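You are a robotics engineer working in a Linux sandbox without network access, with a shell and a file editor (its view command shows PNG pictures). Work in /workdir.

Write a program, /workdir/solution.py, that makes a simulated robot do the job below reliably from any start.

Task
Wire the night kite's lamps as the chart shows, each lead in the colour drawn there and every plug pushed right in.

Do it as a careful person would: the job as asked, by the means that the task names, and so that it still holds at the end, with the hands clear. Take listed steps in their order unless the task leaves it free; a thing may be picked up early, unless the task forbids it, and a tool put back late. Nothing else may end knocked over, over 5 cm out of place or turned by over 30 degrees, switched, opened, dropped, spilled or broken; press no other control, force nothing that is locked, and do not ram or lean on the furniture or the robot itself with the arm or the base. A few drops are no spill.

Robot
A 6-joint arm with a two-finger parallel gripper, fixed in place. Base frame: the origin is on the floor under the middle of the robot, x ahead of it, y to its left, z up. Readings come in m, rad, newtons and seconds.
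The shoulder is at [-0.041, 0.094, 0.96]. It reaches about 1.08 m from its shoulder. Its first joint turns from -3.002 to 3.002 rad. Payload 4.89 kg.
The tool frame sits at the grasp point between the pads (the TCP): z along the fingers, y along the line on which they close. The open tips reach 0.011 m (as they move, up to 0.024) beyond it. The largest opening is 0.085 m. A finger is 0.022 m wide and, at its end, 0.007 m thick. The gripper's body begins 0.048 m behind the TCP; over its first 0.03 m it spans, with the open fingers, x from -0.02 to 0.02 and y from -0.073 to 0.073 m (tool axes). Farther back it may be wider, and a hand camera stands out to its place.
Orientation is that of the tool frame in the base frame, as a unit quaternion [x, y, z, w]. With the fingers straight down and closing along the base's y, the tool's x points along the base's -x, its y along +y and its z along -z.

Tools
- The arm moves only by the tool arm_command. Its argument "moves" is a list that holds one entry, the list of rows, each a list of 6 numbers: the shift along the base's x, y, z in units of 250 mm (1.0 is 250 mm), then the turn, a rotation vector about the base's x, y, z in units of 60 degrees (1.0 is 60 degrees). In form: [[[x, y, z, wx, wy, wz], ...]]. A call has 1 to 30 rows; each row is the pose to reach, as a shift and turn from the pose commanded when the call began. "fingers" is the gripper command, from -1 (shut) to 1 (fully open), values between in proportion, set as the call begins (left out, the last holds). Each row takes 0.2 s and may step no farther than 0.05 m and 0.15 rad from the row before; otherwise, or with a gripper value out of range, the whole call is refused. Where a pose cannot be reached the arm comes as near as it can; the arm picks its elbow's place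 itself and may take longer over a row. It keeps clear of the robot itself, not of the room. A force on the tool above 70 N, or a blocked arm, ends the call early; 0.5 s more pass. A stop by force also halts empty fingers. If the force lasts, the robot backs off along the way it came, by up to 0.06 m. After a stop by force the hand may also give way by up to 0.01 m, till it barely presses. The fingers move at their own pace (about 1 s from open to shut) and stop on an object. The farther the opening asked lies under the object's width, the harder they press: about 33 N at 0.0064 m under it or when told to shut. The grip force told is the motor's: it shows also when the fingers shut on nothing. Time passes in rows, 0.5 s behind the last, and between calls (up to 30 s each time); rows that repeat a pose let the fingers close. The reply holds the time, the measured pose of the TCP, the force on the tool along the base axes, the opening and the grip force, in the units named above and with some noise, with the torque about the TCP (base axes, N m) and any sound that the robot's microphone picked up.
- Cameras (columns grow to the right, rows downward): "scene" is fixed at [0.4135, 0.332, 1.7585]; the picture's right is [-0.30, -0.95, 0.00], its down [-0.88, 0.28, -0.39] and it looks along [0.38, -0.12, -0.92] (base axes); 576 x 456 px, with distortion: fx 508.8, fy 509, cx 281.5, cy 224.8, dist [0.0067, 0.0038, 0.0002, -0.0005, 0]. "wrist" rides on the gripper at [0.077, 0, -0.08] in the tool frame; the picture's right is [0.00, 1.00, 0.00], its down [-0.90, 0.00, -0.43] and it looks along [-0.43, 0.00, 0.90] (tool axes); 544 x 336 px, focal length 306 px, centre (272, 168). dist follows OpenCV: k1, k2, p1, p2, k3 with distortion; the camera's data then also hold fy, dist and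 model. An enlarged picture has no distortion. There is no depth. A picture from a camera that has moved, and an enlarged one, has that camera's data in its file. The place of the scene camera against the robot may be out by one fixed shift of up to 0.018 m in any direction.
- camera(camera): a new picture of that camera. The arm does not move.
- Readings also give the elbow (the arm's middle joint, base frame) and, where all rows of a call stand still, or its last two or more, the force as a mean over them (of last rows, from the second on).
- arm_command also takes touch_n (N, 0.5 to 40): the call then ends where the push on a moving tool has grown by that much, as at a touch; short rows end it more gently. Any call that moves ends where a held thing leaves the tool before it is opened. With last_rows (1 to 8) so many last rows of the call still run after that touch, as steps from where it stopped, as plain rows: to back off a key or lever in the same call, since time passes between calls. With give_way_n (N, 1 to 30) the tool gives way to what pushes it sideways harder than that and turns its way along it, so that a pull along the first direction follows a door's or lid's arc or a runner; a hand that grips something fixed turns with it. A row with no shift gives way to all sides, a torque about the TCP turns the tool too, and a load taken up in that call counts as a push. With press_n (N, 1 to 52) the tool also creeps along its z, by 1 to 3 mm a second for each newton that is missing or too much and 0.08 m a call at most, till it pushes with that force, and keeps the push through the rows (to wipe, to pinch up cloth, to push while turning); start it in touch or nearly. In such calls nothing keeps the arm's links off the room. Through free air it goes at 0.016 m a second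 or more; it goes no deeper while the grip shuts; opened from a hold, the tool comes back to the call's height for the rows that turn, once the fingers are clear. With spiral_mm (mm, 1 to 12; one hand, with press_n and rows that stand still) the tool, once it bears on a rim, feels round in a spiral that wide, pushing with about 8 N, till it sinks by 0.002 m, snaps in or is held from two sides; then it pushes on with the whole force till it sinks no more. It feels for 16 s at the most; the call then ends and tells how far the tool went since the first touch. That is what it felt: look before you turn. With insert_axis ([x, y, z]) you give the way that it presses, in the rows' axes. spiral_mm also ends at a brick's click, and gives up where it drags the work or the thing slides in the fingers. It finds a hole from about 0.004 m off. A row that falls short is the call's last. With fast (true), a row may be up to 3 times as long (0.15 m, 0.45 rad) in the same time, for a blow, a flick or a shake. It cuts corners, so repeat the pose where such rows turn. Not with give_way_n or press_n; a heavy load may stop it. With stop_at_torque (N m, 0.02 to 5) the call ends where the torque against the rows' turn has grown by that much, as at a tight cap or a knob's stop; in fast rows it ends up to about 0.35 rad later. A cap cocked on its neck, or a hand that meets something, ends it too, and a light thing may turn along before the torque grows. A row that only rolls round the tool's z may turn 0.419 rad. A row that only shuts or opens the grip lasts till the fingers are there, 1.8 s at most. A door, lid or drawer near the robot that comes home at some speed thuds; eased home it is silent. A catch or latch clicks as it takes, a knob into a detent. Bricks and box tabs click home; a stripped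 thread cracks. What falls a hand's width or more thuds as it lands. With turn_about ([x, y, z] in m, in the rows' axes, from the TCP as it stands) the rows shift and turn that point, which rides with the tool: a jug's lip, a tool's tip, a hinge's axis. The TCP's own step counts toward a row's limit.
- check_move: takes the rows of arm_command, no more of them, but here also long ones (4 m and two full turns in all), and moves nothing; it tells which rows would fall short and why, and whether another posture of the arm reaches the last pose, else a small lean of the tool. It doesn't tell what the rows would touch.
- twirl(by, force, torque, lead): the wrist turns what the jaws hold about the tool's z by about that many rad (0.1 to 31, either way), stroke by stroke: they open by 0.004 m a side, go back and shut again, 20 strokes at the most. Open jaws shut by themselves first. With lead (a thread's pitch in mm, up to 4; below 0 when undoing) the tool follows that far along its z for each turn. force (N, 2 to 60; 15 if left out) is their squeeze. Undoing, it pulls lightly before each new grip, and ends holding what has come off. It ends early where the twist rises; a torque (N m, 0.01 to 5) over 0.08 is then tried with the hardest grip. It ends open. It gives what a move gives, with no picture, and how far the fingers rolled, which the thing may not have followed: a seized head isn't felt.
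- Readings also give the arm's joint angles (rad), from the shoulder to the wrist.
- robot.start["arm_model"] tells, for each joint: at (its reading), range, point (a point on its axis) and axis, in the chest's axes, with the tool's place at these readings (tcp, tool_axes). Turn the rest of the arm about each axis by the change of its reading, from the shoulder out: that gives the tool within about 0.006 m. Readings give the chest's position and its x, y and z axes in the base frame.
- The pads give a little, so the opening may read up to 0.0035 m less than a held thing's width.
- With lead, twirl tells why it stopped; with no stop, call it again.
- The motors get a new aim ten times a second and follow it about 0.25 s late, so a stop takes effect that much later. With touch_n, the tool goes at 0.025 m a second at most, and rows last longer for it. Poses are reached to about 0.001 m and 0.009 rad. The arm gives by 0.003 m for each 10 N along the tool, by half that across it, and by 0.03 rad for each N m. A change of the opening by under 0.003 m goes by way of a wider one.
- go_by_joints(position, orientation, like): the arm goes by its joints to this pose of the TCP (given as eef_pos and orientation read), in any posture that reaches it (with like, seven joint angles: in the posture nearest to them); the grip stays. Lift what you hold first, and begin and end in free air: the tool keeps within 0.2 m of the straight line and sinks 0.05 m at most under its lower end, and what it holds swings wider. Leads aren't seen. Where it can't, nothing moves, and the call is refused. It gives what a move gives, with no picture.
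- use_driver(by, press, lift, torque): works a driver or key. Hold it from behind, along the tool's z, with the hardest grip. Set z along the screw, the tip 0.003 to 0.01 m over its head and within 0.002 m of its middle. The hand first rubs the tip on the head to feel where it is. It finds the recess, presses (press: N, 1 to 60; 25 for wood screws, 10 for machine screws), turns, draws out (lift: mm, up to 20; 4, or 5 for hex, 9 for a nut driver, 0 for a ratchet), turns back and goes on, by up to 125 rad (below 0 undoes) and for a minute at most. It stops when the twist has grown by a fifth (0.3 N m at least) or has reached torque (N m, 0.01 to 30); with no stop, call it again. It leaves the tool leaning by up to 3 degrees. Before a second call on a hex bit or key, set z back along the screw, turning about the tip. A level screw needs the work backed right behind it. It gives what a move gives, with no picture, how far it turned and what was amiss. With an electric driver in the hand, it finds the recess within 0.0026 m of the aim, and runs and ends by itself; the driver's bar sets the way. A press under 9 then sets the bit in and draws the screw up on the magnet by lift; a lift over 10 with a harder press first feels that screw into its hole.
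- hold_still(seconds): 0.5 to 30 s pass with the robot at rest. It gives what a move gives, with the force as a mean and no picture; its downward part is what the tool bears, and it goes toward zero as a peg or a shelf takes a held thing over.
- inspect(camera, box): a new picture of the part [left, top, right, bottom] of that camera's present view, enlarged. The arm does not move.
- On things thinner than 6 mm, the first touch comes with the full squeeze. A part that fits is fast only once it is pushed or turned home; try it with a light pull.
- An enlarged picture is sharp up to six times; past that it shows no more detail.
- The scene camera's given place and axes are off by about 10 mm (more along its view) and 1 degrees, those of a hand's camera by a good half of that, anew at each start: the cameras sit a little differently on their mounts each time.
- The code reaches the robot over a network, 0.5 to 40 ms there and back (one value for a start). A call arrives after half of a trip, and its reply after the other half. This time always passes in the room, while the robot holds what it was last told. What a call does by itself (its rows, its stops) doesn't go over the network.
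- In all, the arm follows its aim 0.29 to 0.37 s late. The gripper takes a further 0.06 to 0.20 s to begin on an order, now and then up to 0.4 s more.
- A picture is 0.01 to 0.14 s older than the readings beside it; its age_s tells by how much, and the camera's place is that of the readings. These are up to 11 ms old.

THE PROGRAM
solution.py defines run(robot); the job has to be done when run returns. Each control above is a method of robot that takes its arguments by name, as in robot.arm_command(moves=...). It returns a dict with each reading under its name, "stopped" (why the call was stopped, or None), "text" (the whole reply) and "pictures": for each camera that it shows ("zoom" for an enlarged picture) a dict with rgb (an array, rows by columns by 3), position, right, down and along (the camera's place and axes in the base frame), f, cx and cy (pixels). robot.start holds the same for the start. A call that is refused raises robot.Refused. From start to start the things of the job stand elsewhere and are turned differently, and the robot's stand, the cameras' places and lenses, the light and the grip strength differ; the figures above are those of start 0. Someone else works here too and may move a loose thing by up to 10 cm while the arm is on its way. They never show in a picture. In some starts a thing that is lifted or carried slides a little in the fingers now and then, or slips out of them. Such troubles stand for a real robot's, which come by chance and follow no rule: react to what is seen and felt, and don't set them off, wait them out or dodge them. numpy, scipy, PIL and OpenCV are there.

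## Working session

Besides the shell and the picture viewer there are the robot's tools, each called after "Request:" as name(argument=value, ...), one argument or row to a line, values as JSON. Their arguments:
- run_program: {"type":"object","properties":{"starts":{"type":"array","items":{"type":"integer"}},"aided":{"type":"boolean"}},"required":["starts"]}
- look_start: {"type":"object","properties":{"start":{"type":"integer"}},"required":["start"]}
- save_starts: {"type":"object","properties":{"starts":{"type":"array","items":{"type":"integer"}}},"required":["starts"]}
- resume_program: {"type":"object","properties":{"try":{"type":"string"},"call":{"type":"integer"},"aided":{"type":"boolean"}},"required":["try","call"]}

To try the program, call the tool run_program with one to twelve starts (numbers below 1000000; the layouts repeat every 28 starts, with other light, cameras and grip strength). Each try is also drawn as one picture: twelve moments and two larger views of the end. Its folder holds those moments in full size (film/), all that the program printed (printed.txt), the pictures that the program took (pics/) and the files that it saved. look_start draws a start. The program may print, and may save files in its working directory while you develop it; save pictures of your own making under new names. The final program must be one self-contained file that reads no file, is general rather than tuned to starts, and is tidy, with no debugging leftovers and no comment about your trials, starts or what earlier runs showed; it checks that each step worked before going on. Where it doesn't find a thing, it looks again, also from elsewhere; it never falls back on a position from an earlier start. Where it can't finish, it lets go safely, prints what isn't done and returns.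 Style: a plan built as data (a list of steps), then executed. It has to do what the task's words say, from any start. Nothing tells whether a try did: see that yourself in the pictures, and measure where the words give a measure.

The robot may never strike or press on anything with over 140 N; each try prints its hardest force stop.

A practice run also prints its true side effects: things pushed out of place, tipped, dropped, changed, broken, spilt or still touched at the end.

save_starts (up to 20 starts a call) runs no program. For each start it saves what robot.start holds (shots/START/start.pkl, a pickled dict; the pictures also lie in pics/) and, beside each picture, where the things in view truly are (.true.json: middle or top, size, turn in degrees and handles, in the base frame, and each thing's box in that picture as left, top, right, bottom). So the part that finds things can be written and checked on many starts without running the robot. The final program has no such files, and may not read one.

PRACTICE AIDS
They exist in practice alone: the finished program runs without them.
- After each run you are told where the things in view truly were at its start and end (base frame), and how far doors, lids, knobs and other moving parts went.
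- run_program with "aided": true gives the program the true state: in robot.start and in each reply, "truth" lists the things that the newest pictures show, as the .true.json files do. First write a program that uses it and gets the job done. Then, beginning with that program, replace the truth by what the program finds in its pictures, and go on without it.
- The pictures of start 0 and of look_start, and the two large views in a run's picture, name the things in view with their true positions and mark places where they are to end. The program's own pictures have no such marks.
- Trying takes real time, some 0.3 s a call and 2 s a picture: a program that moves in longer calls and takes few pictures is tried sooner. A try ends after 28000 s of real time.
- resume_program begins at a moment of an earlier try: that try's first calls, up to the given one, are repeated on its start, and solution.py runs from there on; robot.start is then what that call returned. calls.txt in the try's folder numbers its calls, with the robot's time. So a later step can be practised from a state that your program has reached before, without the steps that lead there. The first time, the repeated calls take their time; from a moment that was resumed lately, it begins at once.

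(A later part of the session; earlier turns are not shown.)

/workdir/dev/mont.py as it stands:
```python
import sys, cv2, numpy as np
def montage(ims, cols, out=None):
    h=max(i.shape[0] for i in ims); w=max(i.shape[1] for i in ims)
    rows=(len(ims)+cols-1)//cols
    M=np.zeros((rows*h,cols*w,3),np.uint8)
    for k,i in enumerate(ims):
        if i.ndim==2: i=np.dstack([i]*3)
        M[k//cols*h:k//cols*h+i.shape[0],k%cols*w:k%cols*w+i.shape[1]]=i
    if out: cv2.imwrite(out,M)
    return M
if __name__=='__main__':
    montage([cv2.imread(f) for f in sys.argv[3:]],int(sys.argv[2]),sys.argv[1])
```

View /workdir/v/a.png

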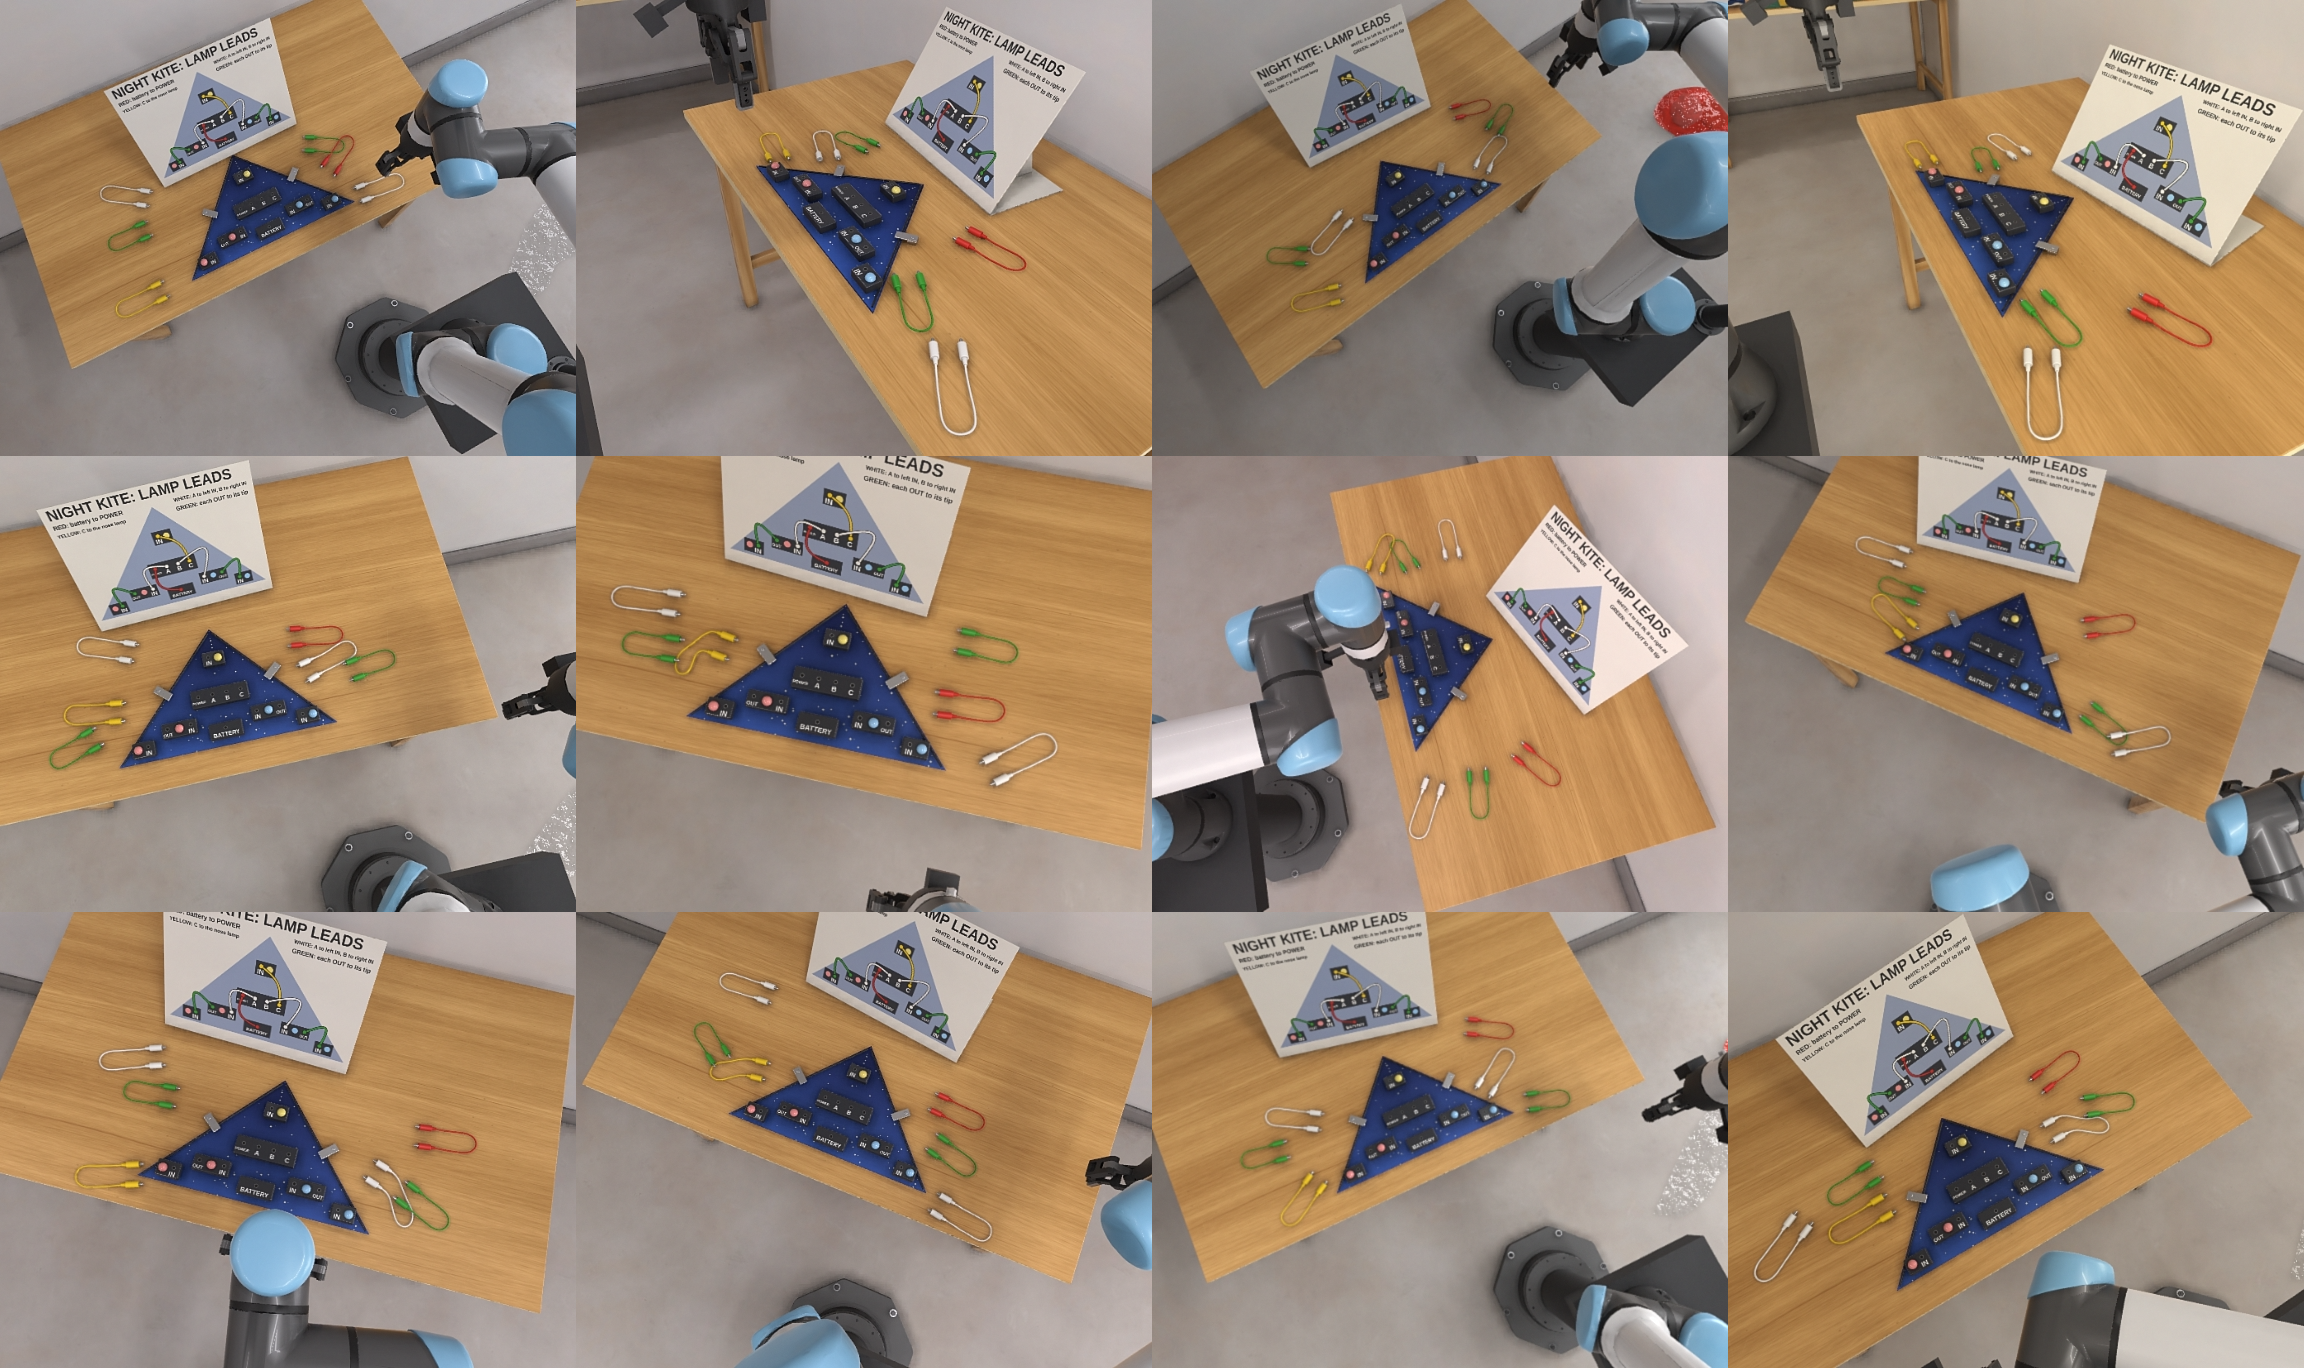

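View /workdir/v/b.png

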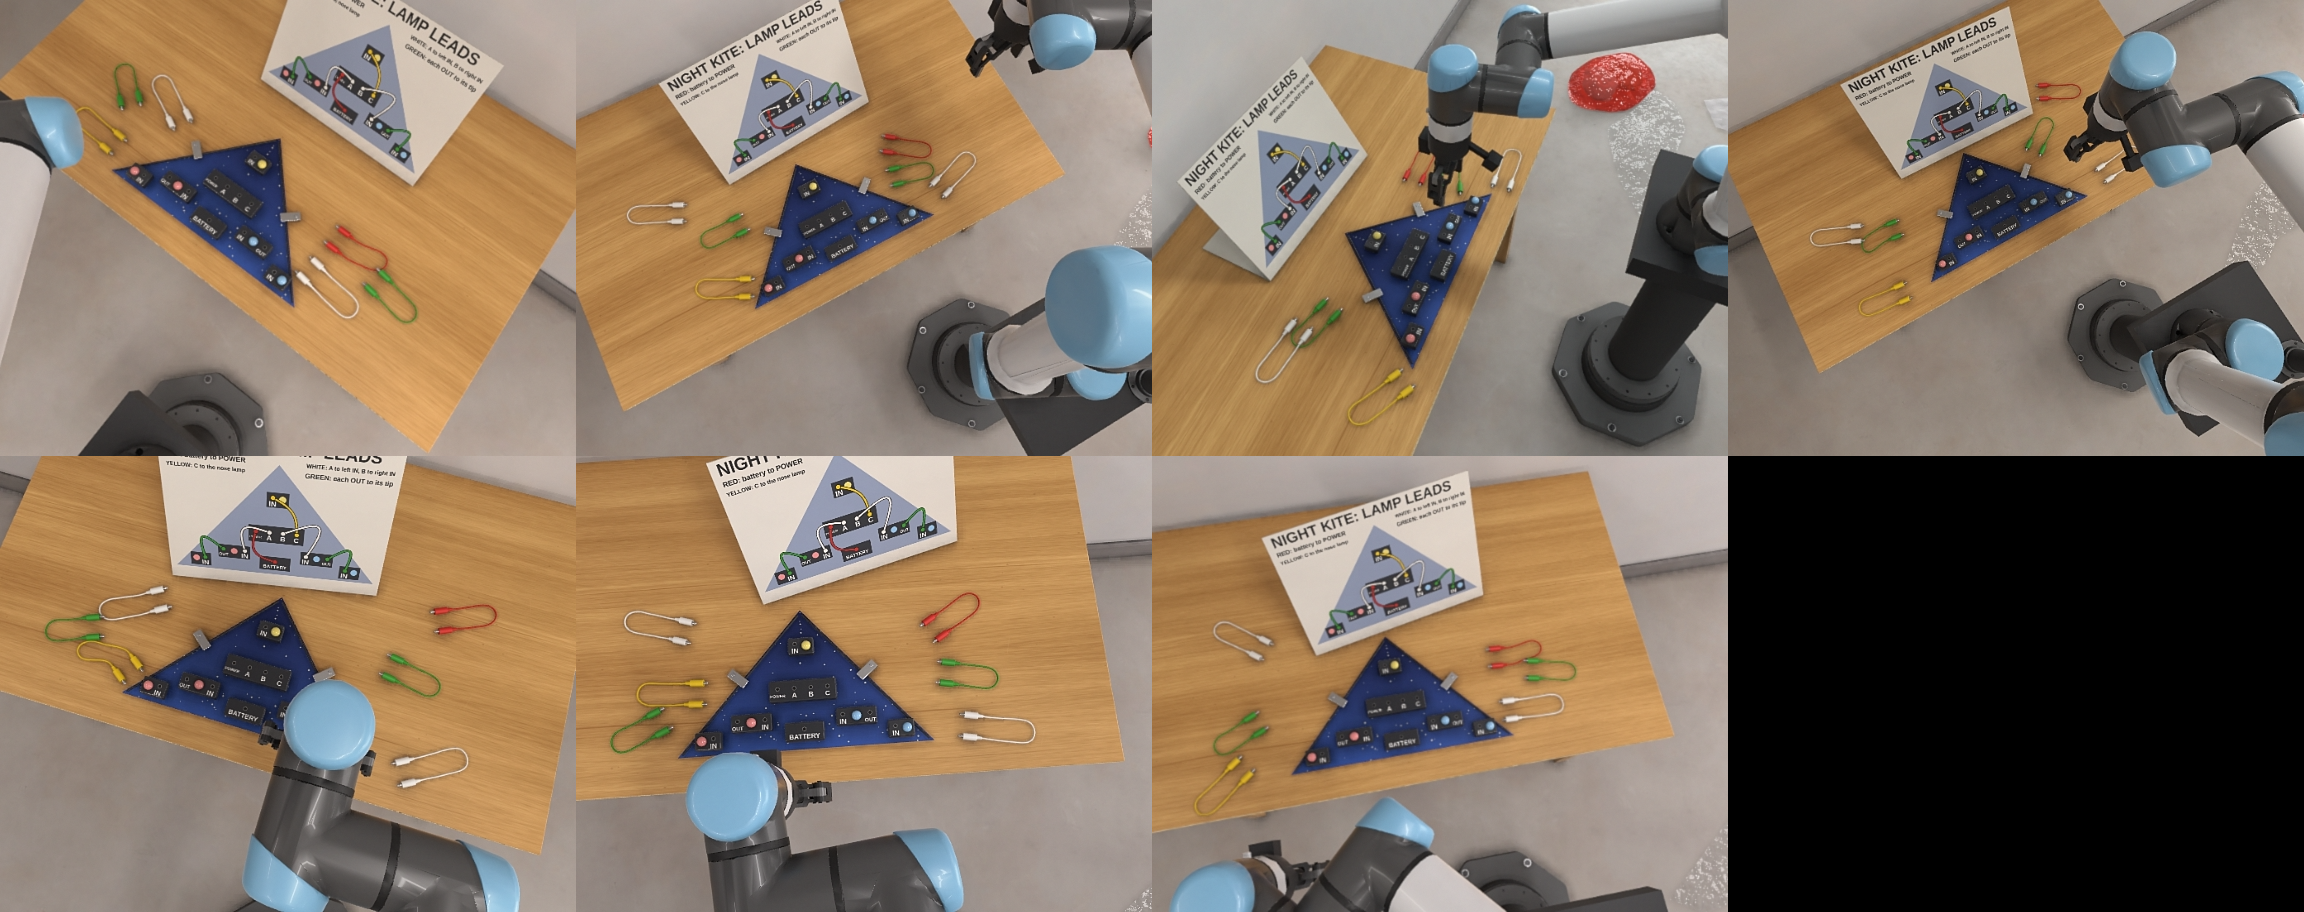

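```bash
cd /workdir; cat > dev/base0.py <<'E'
import time, pickle
import numpy as np, cv2
from scipy.spatial.transform import Rotation as Rot
def pose(r): return np.array(r['eef_pos']), Rot.from_quat(r['orientation']).as_matrix()
class A:
    def __init__(s, robot): s.robot=robot; s.r=robot.start; s.n=0
    def go(s,p,R,speed=1.0,**kw):
        p0,R0=pose(s.r)
        d=np.array(p)-p0; w=Rot.from_matrix(R@R0.T).as_rotvec()
        n=int(max(1,np.ceil(max(np.linalg.norm(d)/0.045/speed,np.linalg.norm(w)/0.14/speed))))
        parts=(n+29)//30; m=int(np.ceil(n/parts))
        for k in range(parts):
            rows=[list(np.r_[d/parts*(i+1)/m/0.25,w/parts*(i+1)/m/np.radians(60)]) for i in range(m)]
            t=time.time()
            s.r=s.robot.arm_command(moves=[rows],**kw)
            print('go',np.round(p,4),m,'->',s.r['eef_pos'],s.r['stopped'],s.r['contact_force'],s.r['gripper_width'],s.r['time'],'wall %.1f'%(time.time()-t))
        return s.r
def tool(yaw=0,pitch=0):
    return Rot.from_euler('z',yaw,degrees=True).as_matrix()@Rot.from_euler('y',pitch,degrees=True).as_matrix()@np.diag([-1.,1,-1])
E
cat dev/base0.py > solution.py; cat >> solution.py <<'E'
def run(robot):
    a=A(robot)
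    t=time.time()
    r=robot.inspect(camera='scene',box=[70,0,310,200]); print(r['text'], time.time()-t, {k:(v['rgb'].shape,{q:w for q,w in v.items() if q!='rgb'}) for k,v in r['pictures'].items()})
    r=robot.inspect(camera='scene',box=[130,180,380,360])
    r=a.go([0.72,0.3,1.0],tool(0,20)); print(r['text'],r.keys(),r['pictures'].keys())
    t=time.time();r=robot.camera(camera='wrist');print(r['text'],time.time()-t)
    r=robot.inspect(camera='wrist',box=[182,60,362,170]); print(r['text'], time.time()-t, {k:(v['rgb'].shape,{q:w for q,w in v.items() if q!='rgb'}) for k,v in r['pictures'].items()})
    r=a.go([0.76,0.3,0.87],tool(0,20))
    r=robot.camera(camera='wrist')
    r=robot.inspect(camera='wrist',box=[182,60,362,170])
    r=a.go([0.72,0.3,0.82],tool(0,-20))
    r=robot.camera(camera='wrist')
    r=robot.inspect(camera='wrist',box=[136,84,408,252])
    r=a.go([0.72,0.3,0.87],tool(0,0))
    r=a.go([0.71,0.03,0.80],tool(0,0))
    r=robot.camera(camera='wrist')
    r=robot.inspect(camera='wrist',box=[136,84,408,252])
    r=robot.check_move(moves=[[[2,0,0,0,0,0]]]); print(r)
E
```

```text
(no output)
```

Request:
run_program(
  starts=[0],
  aided=true,
)

```text
start 0: the program ran to its end; ended at 10 s after 16 calls; force stops 0; side effects: none; picture: runs/003_start0/film.png
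truly, at the start (base frame, m): red lead middle [0.894, 0.061, 0.742]; red plug middle [0.875, 0.13, 0.746], turned 138.0 degrees; red plug middle [0.917, 0.129, 0.746], turned 75.0 degrees; yellow lead middle [0.754, 0.607, 0.742]; yellow plug middle [0.769, 0.544, 0.746], turned 19.0 degrees; yellow plug middle [0.81, 0.551, 0.746], turned -178.0 degrees; white lead middle [0.739, -0.027, 0.742]; white plug middle [0.686, 0.032, 0.746], turned -169.0 degrees; white plug middle [0.724, 0.05, 0.746], turned 67.0 degrees; white lead middle [0.858, 0.628, 0.742]; white plug middle [0.883, 0.553, 0.746], turned 73.0 degrees; white plug middle [0.918, 0.576, 0.746], turned -162.0 degrees; green lead middle [0.819, 0.006, 0.742]; green plug middle [0.81, 0.072, 0.746], turned 150.0 degrees; green plug middle [0.851, 0.064, 0.746], turned 14.0 degrees; green lead middle [0.745, 0.717, 0.742]
truly, at the end (base frame, m): red lead middle [0.894, 0.061, 0.742]; red plug middle [0.875, 0.13, 0.746], turned 138.0 degrees; red plug middle [0.917, 0.129, 0.746], turned 75.0 degrees; yellow lead middle [0.754, 0.607, 0.742]; yellow plug middle [0.769, 0.544, 0.746], turned 19.0 degrees; yellow plug middle [0.81, 0.551, 0.746], turned -178.0 degrees; white lead middle [0.739, -0.027, 0.742]; white plug middle [0.686, 0.032, 0.746], turned -169.0 degrees; white plug middle [0.724, 0.05, 0.746], turned 67.0 degrees; white lead middle [0.858, 0.628, 0.742]; white plug middle [0.883, 0.553, 0.746], turned 73.0 degrees; white plug middle [0.918, 0.576, 0.746], turned -162.0 degrees; green lead middle [0.819, 0.006, 0.742]; green plug middle [0.81, 0.072, 0.746], turned 150.0 degrees; green plug middle [0.851, 0.064, 0.746], turned 14.0 degrees; green lead middle [0.745, 0.717, 0.742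]
e': 'red lead', 'centre': [0.894, 0.061, 0.742], 'corners': [[0.916, 0.108, 0.746], [0.874, 0.11, 0.746], [0.882, 0.024, 0.742], [0.908, 0.025, 0.742]], 'top_z': 0.746}, {'name': 'red plug', 'centre': [0.875, 0.13, 0.746], 'size': [0.013, 0.013, 0.046], 'yaw': 138.0, 'tilt': 90, 'foot_top_z': [0.74, 0.753]}, {'name': 'red plug', 'centre': [0.917, 0.129, 0.746], 'size': [0.013, 0.013, 0.046], 'yaw': 75.0, 'tilt': 90, 'foot_top_z': [0.74, 0.753]}, {'name': 'yellow lead', 'centre': [0.754, 0.607, 0.742], 'corners': [[0.728, 0.64, 0.742], [0.713, 0.624, 0.742], [0.765, 0.564, 0.746], [0.807, 0.572, 0.746]], 'top_z': 0.746}, {'name': 'yellow plug', 'centre': [0.769, 0.544, 0.746], 'size': [0.013, 0.013, 0.046], 'yaw': 19.0, 'tilt': 90, 'foot_top_z': [0.74, 0.753]}, {'name': 'yellow plug', 'centre': [0.81, 0.551, 0.746], 'size': [0.013, 0.013, 0.046], 'yaw': -178.0, 'tilt': 90, 'foot_top_z': [0.74, 0.753]}, {'name': 'white lead', 'centre': [0.739, -0.027, 0.742], 'corners': [[0.733, 0.031, 0.746], [0.695, 0.013, 0.746], [0.744, -0.071, 0.742], [0.771, -0.056, 0.742]], 'top_z': 0.746}, {'name': 'white plug', 'centre': [0.686, 0.032, 0.746], 'size': [0.013, 0.013, 0.046], 'yaw': -169.0, 'tilt': 90, 'foot_top_z': [0.74, 0.753]}, {'name': 'white plug', 'centre': [0.724, 0.05, 0.746], 'size': [0.013, 0.013, 0.046], 'yaw': 67.0, 'tilt': 90, 'foot_top_z': [0.74, 0.753]}, {'name': 'white lead', 'centre': [0.858, 0.628, 0.742], 'corners': [[0.847, 0.67, 0.742], [0.824, 0.655, 0.742], [0.871, 0.57, 0.746], [0.907, 0.593, 0.746]], 'top_z': 0.746}, {'name': 'white plug', 'centre': [0.883, 0.553, 0.746], 'size': [0.013, 0.013, 0.046], 'yaw': 73.0, 'tilt': 90, 'foot_top_z': [0.74, 0.753]}, {'name': 'white plug', 'centre': [0.918, 0.576, 0.746], 'size': [0.013, 0.013, 0.046], 'yaw': -162.0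, 'tilt': 90, 'foot_top_z': [0.74, 0.753]}, {'name': 'green lead', 'centre': [0.819, 0.006, 0.742], 'corners': [[0.806, 0.052, 0.746], [0.798, -0.02, 0.742], [0.826, -0.027, 0.742], [0.847, 0.044, 0.746]], 'top_z': 0.746}, {'name': 'green plug', 'centre': [0.81, 0.072, 0.746], 'size': [0.013, 0.013, 0.046], 'yaw': 150.0, 'tilt': 90, 'foot_top_z': [0.74, 0.753]}, {'name': 'green plug', 'centre': [0.851, 0.064, 0.746], 'size': [0.013, 0.013, 0.046], 'yaw': 14.0, 'tilt': 90, 'foot_top_z': [0.74, 0.753]}, {'name': 'green lead', 'centre': [0.745, 0.717, 0.742], 'corners': [[0.749, 0.749, 0.742], [0.721, 0.737, 0.742], [0.742, 0.669, 0.746], [0.78, 0.685, 0.746]], 'top_z': 0.746}], 'pictures': {}}
```

```bash
cd /workdir; ls -R runs/003_start0; cut -c1-420 runs/003_start0/printed.txt | grep -v -E '^(chest|elbow|wrist_torque|grip_force)'; cat runs/003_start0/calls.txt | cut -c1-200
```

```text
runs/003_start0:
calls.txt
film
film.png
pics
printed.txt
solution.py

runs/003_start0/film:
00_0s.png
01_0s.png
02_0s.png
03_6s.png
04_6s.png
05_6s.png
06_6s.png
07_6s.png
08_6s.png
09_10s.png
10_10s.png
11_10s.png

runs/003_start0/pics:
000_scene.json
000_scene.png
000_wrist.json
000_wrist.png
001_zoom.json
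001_zoom.png
002_zoom.json
002_zoom.png
004_wrist.json
004_wrist.png
005_zoom.json
005_zoom.png
007_wrist.json
007_wrist.png
008_zoom.json
008_zoom.png
011_wrist.json
011_wrist.png
012_zoom.json
012_zoom.png
015_wrist.json
015_wrist.png
016_zoom.json
016_zoom.png
2.28 times; it has an f, cx and cy of its own 0.9001233577728271 {'zoom': ((454, 576, 3), {'position': array([0.4135, 0.332 , 1.7585]), 'right': array([-0.3013, -0.9535,  0.    ]), 'down': array([-0.8767,  0.277 , -0.3933]), 'along': array([ 0.375 , -0.1185, -0.9194]), 'f': 1157.8, 'cx': 495.7, 'cy': 510.6, 'age_s': 0.105})}
go [0.72 0.3  1.  ] 11 -> [0.7194, 0.2981, 1.0014] None [1.0, -0.3, -0.7] 0.085 3.0 wall 1.0
time: 3.0
eef_pos: [0.7194, 0.2981, 1.0014]
orientation: [-0.002, 0.985, 0.0, -0.174]
contact_force: [1.0, -0.3, -0.7]
gripper_width: 0.085
joint angles: [0.215, 0.792, 0.0, 0.768, 1.218, 1.497, 0.199]
joints allow a turn about the tool's z of: [2.793, -3.142]
taken 0.6392903327941895
3.02 times; it has an f, cx and cy of its own 1.1035959720611572 {'zoom': ((336, 544, 3), {'position': array([0.6738, 0.2989, 1.1024]), 'right': array([-0.0034,  1.    ,  0.001 ]), 'down': array([0.9957, 0.0032, 0.0934]), 'along': array([ 0.0934,  0.0013, -0.9957]), 'f': 925.1, 'cx': 272.0, 'cy': 328.2, 'age_s': 0.021})}
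go [0.76 0.3  0.87] 4 -> [0.7606, 0.3007, 0.8693] None [1.1, -0.8, -0.1] 0.085 4.6 wall 0.6
go [0.72 0.3  0.82] 5 -> [0.7197, 0.3009, 0.8199] None [0.2, -0.7, -0.3] 0.085 6.4 wall 0.6
go [0.72 0.3  0.87] 3 -> [0.7205, 0.3, 0.869] None [0.3, -0.4, -0.1] 0.085 7.7 wall 0.5
go [0.71 0.03 0.8 ] 7 -> [0.7093, 0.0307, 0.8004] None [0.7, -0.5, 0.3] 0.085 9.8 wall 0.7
{'stopped': None, 'text': 'would fall short: row 1 (row 1: joint 3 at its end (1 is at the shoulder); short by 0.225 m and 0.0 rad; no clear posture reaches the last pose from here)', 'would fall short': 'row 1 (row 1: joint 3 at its end (1 is at the shoulder); short by 0.225 m and 0.0 rad; no clear posture reaches the last pose from here)', 'truth': [{'name': 'red lead', 'centre': [0.894, 0.061, 0.742], 'corners': [
1 0.1 s inspect
2 0.1 s inspect
3 3.0 s arm_command
4 3.0 s camera
5 3.1 s inspect
6 4.6 s arm_command
7 4.6 s camera
8 4.7 s inspect
9 6.4 s arm_command
10 6.4 s camera
11 6.4 s inspect
12 7.7 s arm_command
13 9.8 s arm_command
14 9.8 s camera
15 9.9 s inspect
16 9.9 s check_move
```

```bash
cd /workdir; P=runs/003_start0/pics; python3 dev/mont.py v/a.png 2 $P/00{1,2}_zoom.png; python3 dev/mont.py v/b.png 2 $P/004_wrist.png $P/005_zoom.png $P/007_wrist.png $P/008_zoom.png $P/011_wrist.png $P/012_zoom.png $P/015_wrist.png $P/016_zoom.png; head -c 1500 runs/003_start0/printed.txt; grep -n "dict_keys" runs/003_start0/printed.txt | cut -c1-600
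```

```text
2.28 times; it has an f, cx and cy of its own 0.9001233577728271 {'zoom': ((454, 576, 3), {'position': array([0.4135, 0.332 , 1.7585]), 'right': array([-0.3013, -0.9535,  0.    ]), 'down': array([-0.8767,  0.277 , -0.3933]), 'along': array([ 0.375 , -0.1185, -0.9194]), 'f': 1157.8, 'cx': 495.7, 'cy': 510.6, 'age_s': 0.105})}
go [0.72 0.3  1.  ] 11 -> [0.7194, 0.2981, 1.0014] None [1.0, -0.3, -0.7] 0.085 3.0 wall 1.0
time: 3.0
eef_pos: [0.7194, 0.2981, 1.0014]
orientation: [-0.002, 0.985, 0.0, -0.174]
contact_force: [1.0, -0.3, -0.7]
wrist_torque: [0.03, 0.02, 0.02]
gripper_width: 0.085
grip_force: 0.1
joint angles: [0.215, 0.792, 0.0, 0.768, 1.218, 1.497, 0.199]
elbow: [0.3533, 0.0705, 1.2589]
joints allow a turn about the tool's z of: [2.793, -3.142]
chest position: [0.0001, -0.0001, 0.96]
chest axes: [[1.0, -0.0001, 0.0], [0.0001, 1.0, 0.0], [0.0, 0.0, 1.0]] dict_keys(['stopped', 'text', 'time', 'eef_pos', 'orientation', 'contact_force', 'wrist_torque', 'gripper_width', 'grip_force', 'joint angles', 'elbow', "joints allow a turn about the tool's z of", 'chest position', 'chest axes', 'truth', 'pictures']) dict_keys([])
taken 0.6392903327941895
3.02 times; it has an f, cx and cy of its own 1.1035959720611572 {'zoom': ((336, 544, 3), {'position': array([0.6738, 0.2989, 1.1024]), 'right': array([-0.0034,  1.    ,  0.001 ]), 'down': array([0.9957, 0.0032, 0.0934]), 'along': array([ 0.0934,  0.0013, -0.9957]), 'f': 925.1, 'cx': 272.0, 'cy': 328.2, 'age_s': 0.021})}
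go [0.76 0.3 14:chest axes: [[1.0, -0.0001, 0.0], [0.0001, 1.0, 0.0], [0.0, 0.0, 1.0]] dict_keys(['stopped', 'text', 'time', 'eef_pos', 'orientation', 'contact_force', 'wrist_torque', 'gripper_width', 'grip_force', 'joint angles', 'elbow', "joints allow a turn about the tool's z of", 'chest position', 'chest axes', 'truth', 'pictures']) dict_keys([])
```

View /workdir/v/a.png

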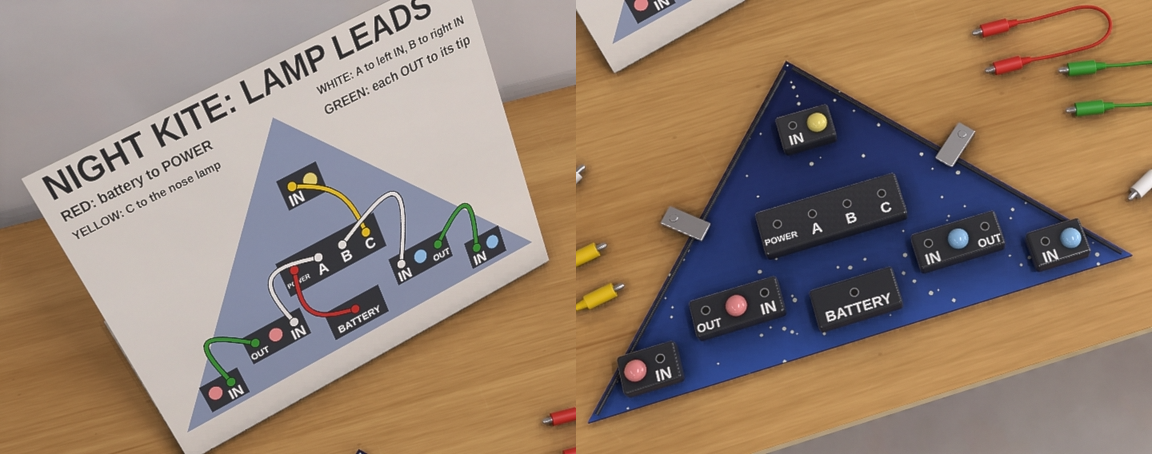

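View /workdir/v/b.png

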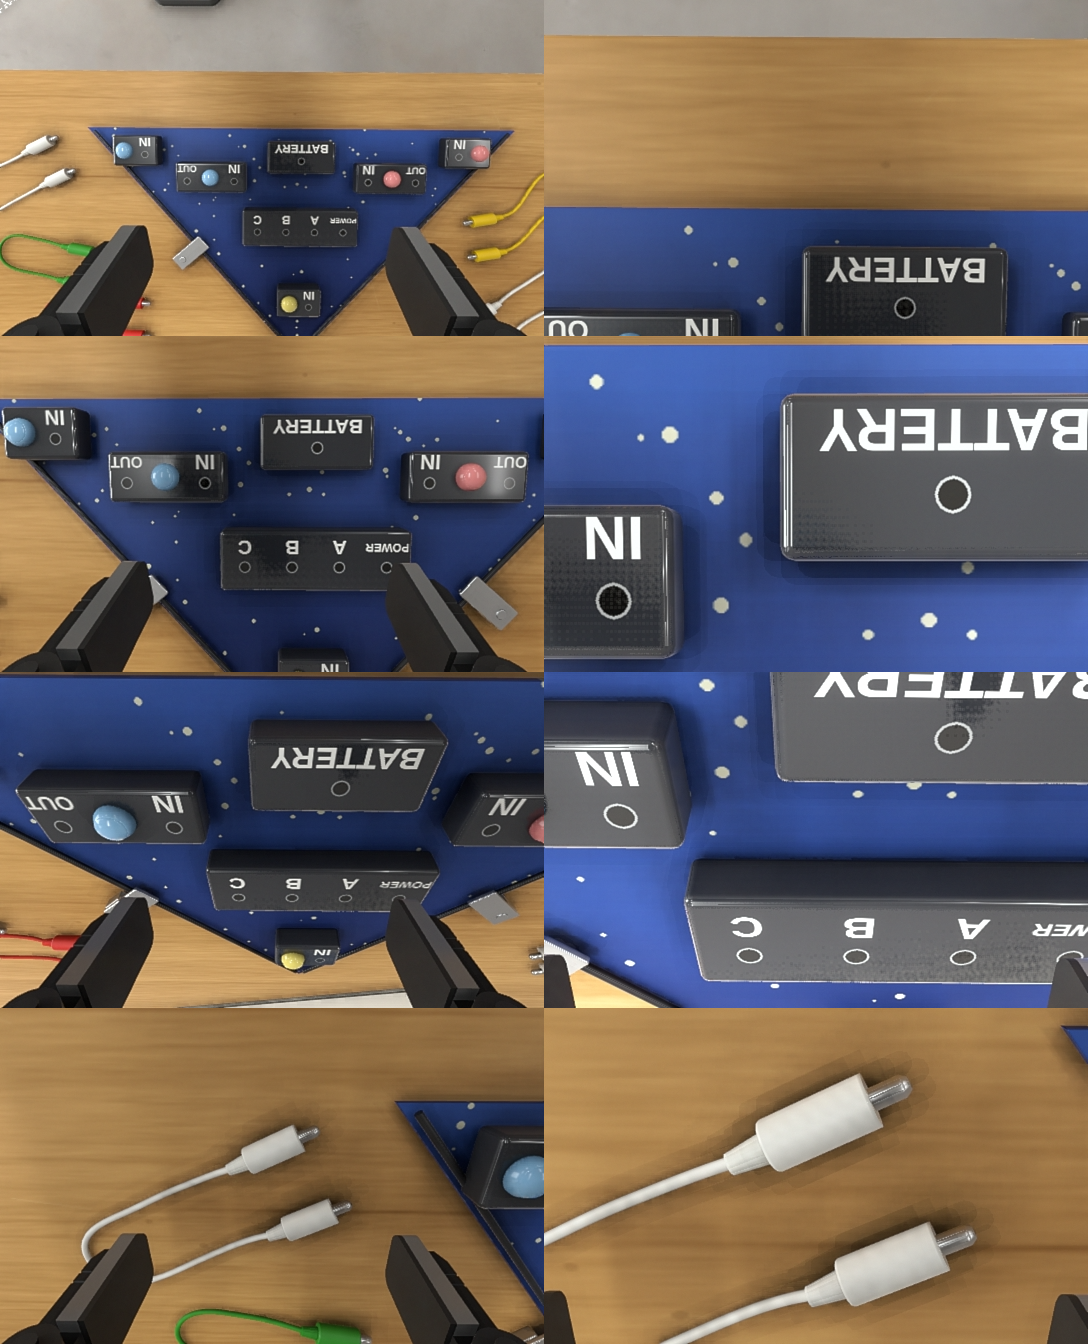

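```bash
cd /workdir
python3 - <<'E'
import pickle, json, numpy as np
from scipy.spatial.transform import Rotation as Rot
np.set_printoptions(precision=4,suppress=True,linewidth=200)
for s in range(0,28,3):
    d=pickle.load(open(f'shots/{s}/start.pkl','rb'))
    w=d['pictures']['wrist']; R=Rot.from_quat(d['orientation']).as_matrix()
    m=d['arm_model']; P=np.array(m['point']); 
    print(s,R.T@(w['position']-np.array(d['eef_pos'])),R.T@w['right'],R.T@w['along'], np.array(m['tcp'])+[0,0,.96]-d['eef_pos'])
    A=np.array(m['axis']); n=A[1]
    D=np.diff(np.vstack([P,m['tcp']]),axis=0)
    print('   lat',D@n,'len',np.linalg.norm(D-np.outer(D@n,n),axis=1))
E
```

```text
0 [ 0.0779  0.0007 -0.0793] [ 0.0009  1.     -0.0005] [-0.4302  0.0009  0.9028] [ 0.      0.     -0.0001]
   lat [ 0.138   0.     -0.131  -0.      0.127   0.     -0.0001] len [0.0001 0.     0.425  0.392  0.     0.1414 0.1421]
3 [ 0.0775  0.0002 -0.0796] [ 0.0008  1.     -0.0008] [-0.4312  0.0011  0.9023] [ 0.0001 -0.0001  0.0001]
   lat [ 0.138   0.     -0.131   0.      0.127   0.     -0.0001] len [0.     0.     0.425  0.3921 0.     0.1414 0.142 ]
6 [ 0.0775  0.0001 -0.0796] [-0.0002  1.      0.0011] [-0.4313 -0.0011  0.9022] [0. 0. 0.]
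   lat [ 0.138   0.     -0.1309 -0.0001  0.127  -0.0001  0.    ] len [0.     0.     0.4249 0.392  0.     0.1414 0.142 ]
9 [ 0.0778 -0.0003 -0.0793] [0.0018 1.     0.001 ] [-0.4314 -0.0002  0.9022] [ 0.0001 -0.0002  0.0001]
   lat [ 0.138   0.     -0.131  -0.      0.127  -0.     -0.0001] len [0.     0.     0.425  0.392  0.     0.1414 0.142 ]
12 [ 0.0765 -0.001  -0.0793] [-0.0002  1.      0.0004] [-0.43   -0.0004  0.9028] [-0.0001 -0.0001 -0.0001]
   lat [ 0.138   0.     -0.131  -0.      0.127   0.     -0.0001] len [0.     0.     0.425  0.392  0.0001 0.1414 0.142 ]
15 [ 0.0774  0.0007 -0.0792] [-0.0013  1.     -0.0002] [-0.4299 -0.0004  0.9029] [ 0.0002  0.0001 -0.0001]
   lat [ 0.138  0.    -0.131 -0.     0.127  0.     0.   ] len [0.     0.     0.425  0.3921 0.     0.1414 0.142 ]
18 [ 0.0778  0.0007 -0.0793] [ 0.0002  1.     -0.0026] [-0.4297  0.0025  0.903 ] [-0.0002  0.0001  0.    ]
   lat [ 0.138   0.     -0.1309 -0.0001  0.127  -0.     -0.0001] len [0.     0.     0.425  0.3919 0.     0.1415 0.142 ]
21 [ 0.0779  0.0009 -0.0791] [-0.0002  1.      0.0004] [-0.4307 -0.0005  0.9026] [ 0.0001  0.0001 -0.0002]
   lat [ 0.138   0.     -0.131  -0.      0.127   0.0001  0.0001] len [0.     0.     0.425  0.392  0.     0.1414 0.1421]
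24 [ 0.0778 -0.0003 -0.0794] [ 0.0014  1.     -0.0009] [-0.4299  0.0015  0.9029] [0.0001 0.0001 0.0001]
   lat [ 0.138   0.     -0.1311  0.      0.127  -0.0001 -0.0001] len [0.     0.     0.425  0.392  0.     0.1414 0.1421]
27 [ 0.078  -0.0004 -0.0795] [-0.0016  1.     -0.0004] [-0.4311 -0.0004  0.9023] [-0.0001 -0.0001  0.0001]
   lat [ 0.138   0.     -0.131   0.      0.1269 -0.      0.    ] len [0.     0.     0.425  0.392  0.0001 0.1415 0.1421]
```

```bash
cd /workdir; cat > dev/k0.py <<'E'
import time, pickle
import numpy as np, cv2
from scipy.spatial.transform import Rotation as Rot
np.set_printoptions(precision=4,suppress=True,linewidth=200)
BASE=np.array([0.06,0,0.96]); UPPER,FORE,SIDE,WRIST,HAND=0.425,0.392,0.134,0.1,0.242
FLIP=np.diag([-1.,1,-1])
def rx(a): c,s=np.cos(a),np.sin(a); return np.array([[1,0,0],[0,c,-s],[0,s,c]])
def ry(a): c,s=np.cos(a),np.sin(a); return np.array([[c,0,s],[0,1,0],[-s,0,c]])
def rz(a): c,s=np.cos(a),np.sin(a); return np.array([[c,-s,0],[s,c,0],[0,0,1]])
def unit(v): v=np.asarray(v,float); return v/np.linalg.norm(v)
def fk(q):
    A=rz(q[0]); F=A@ry(q[1]+q[2]-q[3])
    w=BASE+A@(UPPER*ry(q[1])[:,2]+FORE*ry(q[1]+q[2])[:,2]+[0,SIDE,0])+WRIST*F[:,0]
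    R=F@rx(np.pi/2-q[4])@FLIP@rz(q[5])
    return w+HAND*R[:,2],R
def ik(p,R):
    w=p-HAND*R[:,2]-BASE; rho=np.hypot(w[0],w[1])
    if rho<SIDE+0.01: return None
    q1=np.arctan2(w[1],w[0])-np.arcsin(SIDE/rho)
    A=rz(q1); z=A.T@R[:,2]; w=A.T@w
    d=-np.arcsin(np.clip(z[1],-1,1)); th=np.arctan2(-z[0],-z[2])
    M=(A@ry(th)@rx(-d)@FLIP).T@R
    r,h=w[0]-WRIST*np.cos(th),w[2]+WRIST*np.sin(th)
    c=(r*r+h*h-UPPER**2-FORE**2)/(2*UPPER*FORE)
    if abs(c)>=1: return None
    q3=np.arccos(c); q2=np.arctan2(r,h)-np.arctan2(FORE*np.sin(q3),UPPER+FORE*c)
    return np.array([q1,q2,q3,q2+q3-th,d+np.pi/2,np.arctan2(M[1,0],M[0,0])])
def pose(r): return np.array(r['eef_pos']), Rot.from_quat(r['orientation']).as_matrix()
def tool(yaw=0,pitch=0,spin=0):
    return rz(np.radians(yaw))@ry(np.radians(pitch))@FLIP@rz(np.radians(spin))
class A:
    def __init__(s, robot): s.robot=robot; s.r=robot.start; s.n=0; s.log=[]
    def rows(s,poses,hold=2,**kw):
        poses=list(poses)+[poses[-1]]*hold
        p0,R0=pose(s.r)
        while poses:
            part,poses=poses[:30],poses[30:]
            rows=[[float(x) for x in np.r_[(p-p0)/0.25,Rot.from_matrix(R@R0.T).as_rotvec()/np.radians(60)]] for p,R in part]
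            t=time.time()
            s.r=s.robot.arm_command(moves=[rows],**kw)
            p0,R0=part[-1]
            p1,R1=pose(s.r)
            print('go',p0,len(rows),kw,'err',(p1-p0)*1000,'%.3f'%np.linalg.norm(Rot.from_matrix(R1@R0.T).as_rotvec()),s.r['stopped'],'F',s.r['contact_force'],'w',s.r['gripper_width'],s.r['grip_force'],'t',s.r['time'],'wall %.1f'%(time.time()-t),{k:v for k,v in s.r.items() if k not in ('stopped','text','time','eef_pos','orientation','contact_force','wrist_torque','gripper_width','grip_force','joint angles','elbow',"joints allow a turn about the tool's z of",'chest position','chest axes','truth','pictures')})
            if s.r['stopped']: break
        return s.r
    def line(s,p,R=None,speed=1.0,**kw):
        p0,R0=pose(s.r)
        if R is None: R=R0
        d=np.array(p)-p0; w=Rot.from_matrix(R@R0.T).as_rotvec()
        n=int(max(1,np.ceil(max(np.linalg.norm(d)/0.045/speed,np.linalg.norm(w)/0.14/speed))))
        return s.rows([(p0+d*(i+1)/n,Rot.from_rotvec(w*(i+1)/n).as_matrix()@R0) for i in range(n)],**kw)
    def go(s,p,R,speed=1.0,**kw):
        p=np.array(p,float)
        p0,R0=pose(s.r); q0=ik(p0,R0); q1=ik(p,R)
        assert q1 is not None,('unreachable',p)
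        n=1
        while True:
            P=[(p0,R0)]+[(p0+(p-p0)*(i+1)/n,fk(q0+(q1-q0)*(i+1)/n)[1]) for i in range(n)]
            if all(np.linalg.norm(a[0]-b[0])<0.045*speed and np.linalg.norm(Rot.from_matrix(a[1]@b[1].T).as_rotvec())<0.135*speed for a,b in zip(P,P[1:])): break
            n+=1
        return s.rows(P[1:],**kw)
    def grip(s,w):
        return s.rows([pose(s.r)],hold=0,fingers=float(np.clip(w/0.0425-1,-1,1)))
    def pic(s,cam='wrist',box=None):
        r=s.robot.camera(camera=cam) if box is None else s.robot.inspect(camera=cam,box=[int(b) for b in box])
        s.r=r
        p=list(r['pictures'].values())[0]; s.log.append((cam,p,{k:v for k,v in r.items() if k!='pictures'}))
        return p
    def save(s): pickle.dump(s.log,open('log.pkl','wb'))
def lookat(t,d,yaw,pitch):
    R=tool(yaw,pitch); c=np.array(t)-d*(R@[-0.43,0,0.903]); return c-R@[0.0775,0,-0.0795],R
E
cat dev/k0.py > solution.py; cat >> solution.py <<'E'
def run(robot):
    a=A(robot)
    c=np.array([0.755,0.305,0.76])
    for d,yaw,pitch in [(0.3,0,15),(0.24,0,-10),(0.26,70,0),(0.26,-70,0),(0.2,-40,-15),(0.2,50,-15),(0.18,0,10)]:
        p,R=lookat(c,d,yaw,pitch)
        a.go(p,R); a.pic(); 
        q=np.array(a.r['joint angles'])[[0,1,3,4,5,6]]; print('  fk err',fk(q)[0]-a.r['eef_pos'],ik(*pose(a.r))-q)
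    a.go([0.6,0.3,0.85],tool(90,40),fingers=-0.7)
    a.pic(); a.pic('scene')
    a.pic('scene',[180,250,400,450])
    a.go([0.72,0.0,0.85],tool(0,0))
    a.line([0.68,-0.05,0.78],tool(0,0))
    a.line([0.68,-0.05,0.75],tool(0,0),touch_n=3)
    print(a.r['text'])
    a.line([0.68,-0.05,0.80],tool(0,0))
    a.save()
E
```

```text
(no output)
```

Request:
run_program(
  starts=[0],
)

```text
start 0: the program crashed; ended at 4 s after 2 calls; force stops 0; side effects: none; picture: runs/004_start0/film.png
truly, at the start (base frame, m): red lead middle [0.894, 0.061, 0.742]; red plug middle [0.875, 0.13, 0.746], turned 138.0 degrees; red plug middle [0.917, 0.129, 0.746], turned 75.0 degrees; yellow lead middle [0.754, 0.607, 0.742]; yellow plug middle [0.769, 0.544, 0.746], turned 19.0 degrees; yellow plug middle [0.81, 0.551, 0.746], turned -178.0 degrees; white lead middle [0.739, -0.027, 0.742]; white plug middle [0.686, 0.032, 0.746], turned -169.0 degrees; white plug middle [0.724, 0.05, 0.746], turned 67.0 degrees; white lead middle [0.858, 0.628, 0.742]; white plug middle [0.883, 0.553, 0.746], turned 73.0 degrees; white plug middle [0.918, 0.576, 0.746], turned -162.0 degrees; green lead middle [0.819, 0.006, 0.742]; green plug middle [0.81, 0.072, 0.746], turned 150.0 degrees; green plug middle [0.851, 0.064, 0.746], turned 14.0 degrees; green lead middle [0.745, 0.717, 0.742]
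truly, at the end (base frame, m): red lead middle [0.894, 0.061, 0.742]; red plug middle [0.875, 0.13, 0.746], turned 138.0 degrees; red plug middle [0.917, 0.129, 0.746], turned 75.0 degrees; yellow lead middle [0.754, 0.607, 0.742]; yellow plug middle [0.769, 0.544, 0.746], turned 19.0 degrees; yellow plug middle [0.81, 0.551, 0.746], turned -178.0 degrees; white lead middle [0.739, -0.027, 0.742]; white plug middle [0.686, 0.032, 0.746], turned -169.0 degrees; white plug middle [0.724, 0.05, 0.746], turned 67.0 degrees; white lead middle [0.858, 0.628, 0.742]; white plug middle [0.883, 0.553, 0.746], turned 73.0 degrees; white plug middle [0.918, 0.576, 0.746], turned -162.0 degrees; green lead middle [0.819, 0.006, 0.742]; green plug middle [0.81, 0.072, 0.746], turned 150.0 degrees; green plug middle [0.851, 0.064, 0.746], turned 14.0 degrees; green lead middle [0.745, 0.717, 0.742]
go [0.7548 0.305  0.9582] 14 {} err [ 0.4072 -1.6     0.9926] 0.002 None F [0.9, -0.2, -0.7] w 0.085 0.0 t 3.5 wall 1.3 {'mean force': [0.56, -0.02, 0.62]}
Traceback (most recent call last):
  File "solution.py", line 78, in run
    q=np.array(a.r['joint angles'])[[0,1,3,4,5,6]]; print('  fk err',fk(q)[0]-a.r['eef_pos'],ik(*pose(a.r))-q)
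               ~~~^^^^^^^^^^^^^^^^
KeyError: 'joint angles'
```

```bash
cd /workdir; python3 - <<'E'
s=open('dev/k0.py').read()
s=s.replace("        s.r=r\n        p=list(r['pictures'].values())[0]; s.log.append((cam,p,{k:v for k,v in r.items() if k!='pictures'}))","        p=list(r['pictures'].values())[0]; s.log.append((cam,p,{k:v for k,v in s.r.items() if k!='pictures'},r.get('truth')))")
open('dev/k0.py','w').write(s)
E
cat dev/k0.py > solution.py; cat >> solution.py <<'E'
def run(robot):
    a=A(robot)
    c=np.array([0.755,0.305,0.76])
    for d,yaw,pitch in [(0.3,0,15),(0.24,0,-10),(0.26,70,0),(0.26,-70,0),(0.2,-40,-15),(0.2,50,-15),(0.18,0,10)]:
        p,R=lookat(c,d,yaw,pitch)
        if ik(p,R) is None: print('skip'); continue
        a.go(p,R,hold=4); a.pic(); 
        q=np.array(a.r['joint angles'])[[0,1,3,4,5,6]]; print('  fk err',fk(q)[0]-a.r['eef_pos'],ik(*pose(a.r))-q)
    a.go([0.66,0.3,0.85],tool(90,40),fingers=-0.7)
    a.pic(); a.pic('scene')
    a.pic('scene',[150,200,400,450])
    a.go([0.72,0.0,0.85],tool(0,0))
    a.line([0.68,-0.05,0.78],tool(0,0))
    a.line([0.68,-0.05,0.75],tool(0,0),touch_n=3)
    print(a.r['text'])
    a.line([0.68,-0.05,0.80],tool(0,0))
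    a.save()
E
```

```text
(no output)
```

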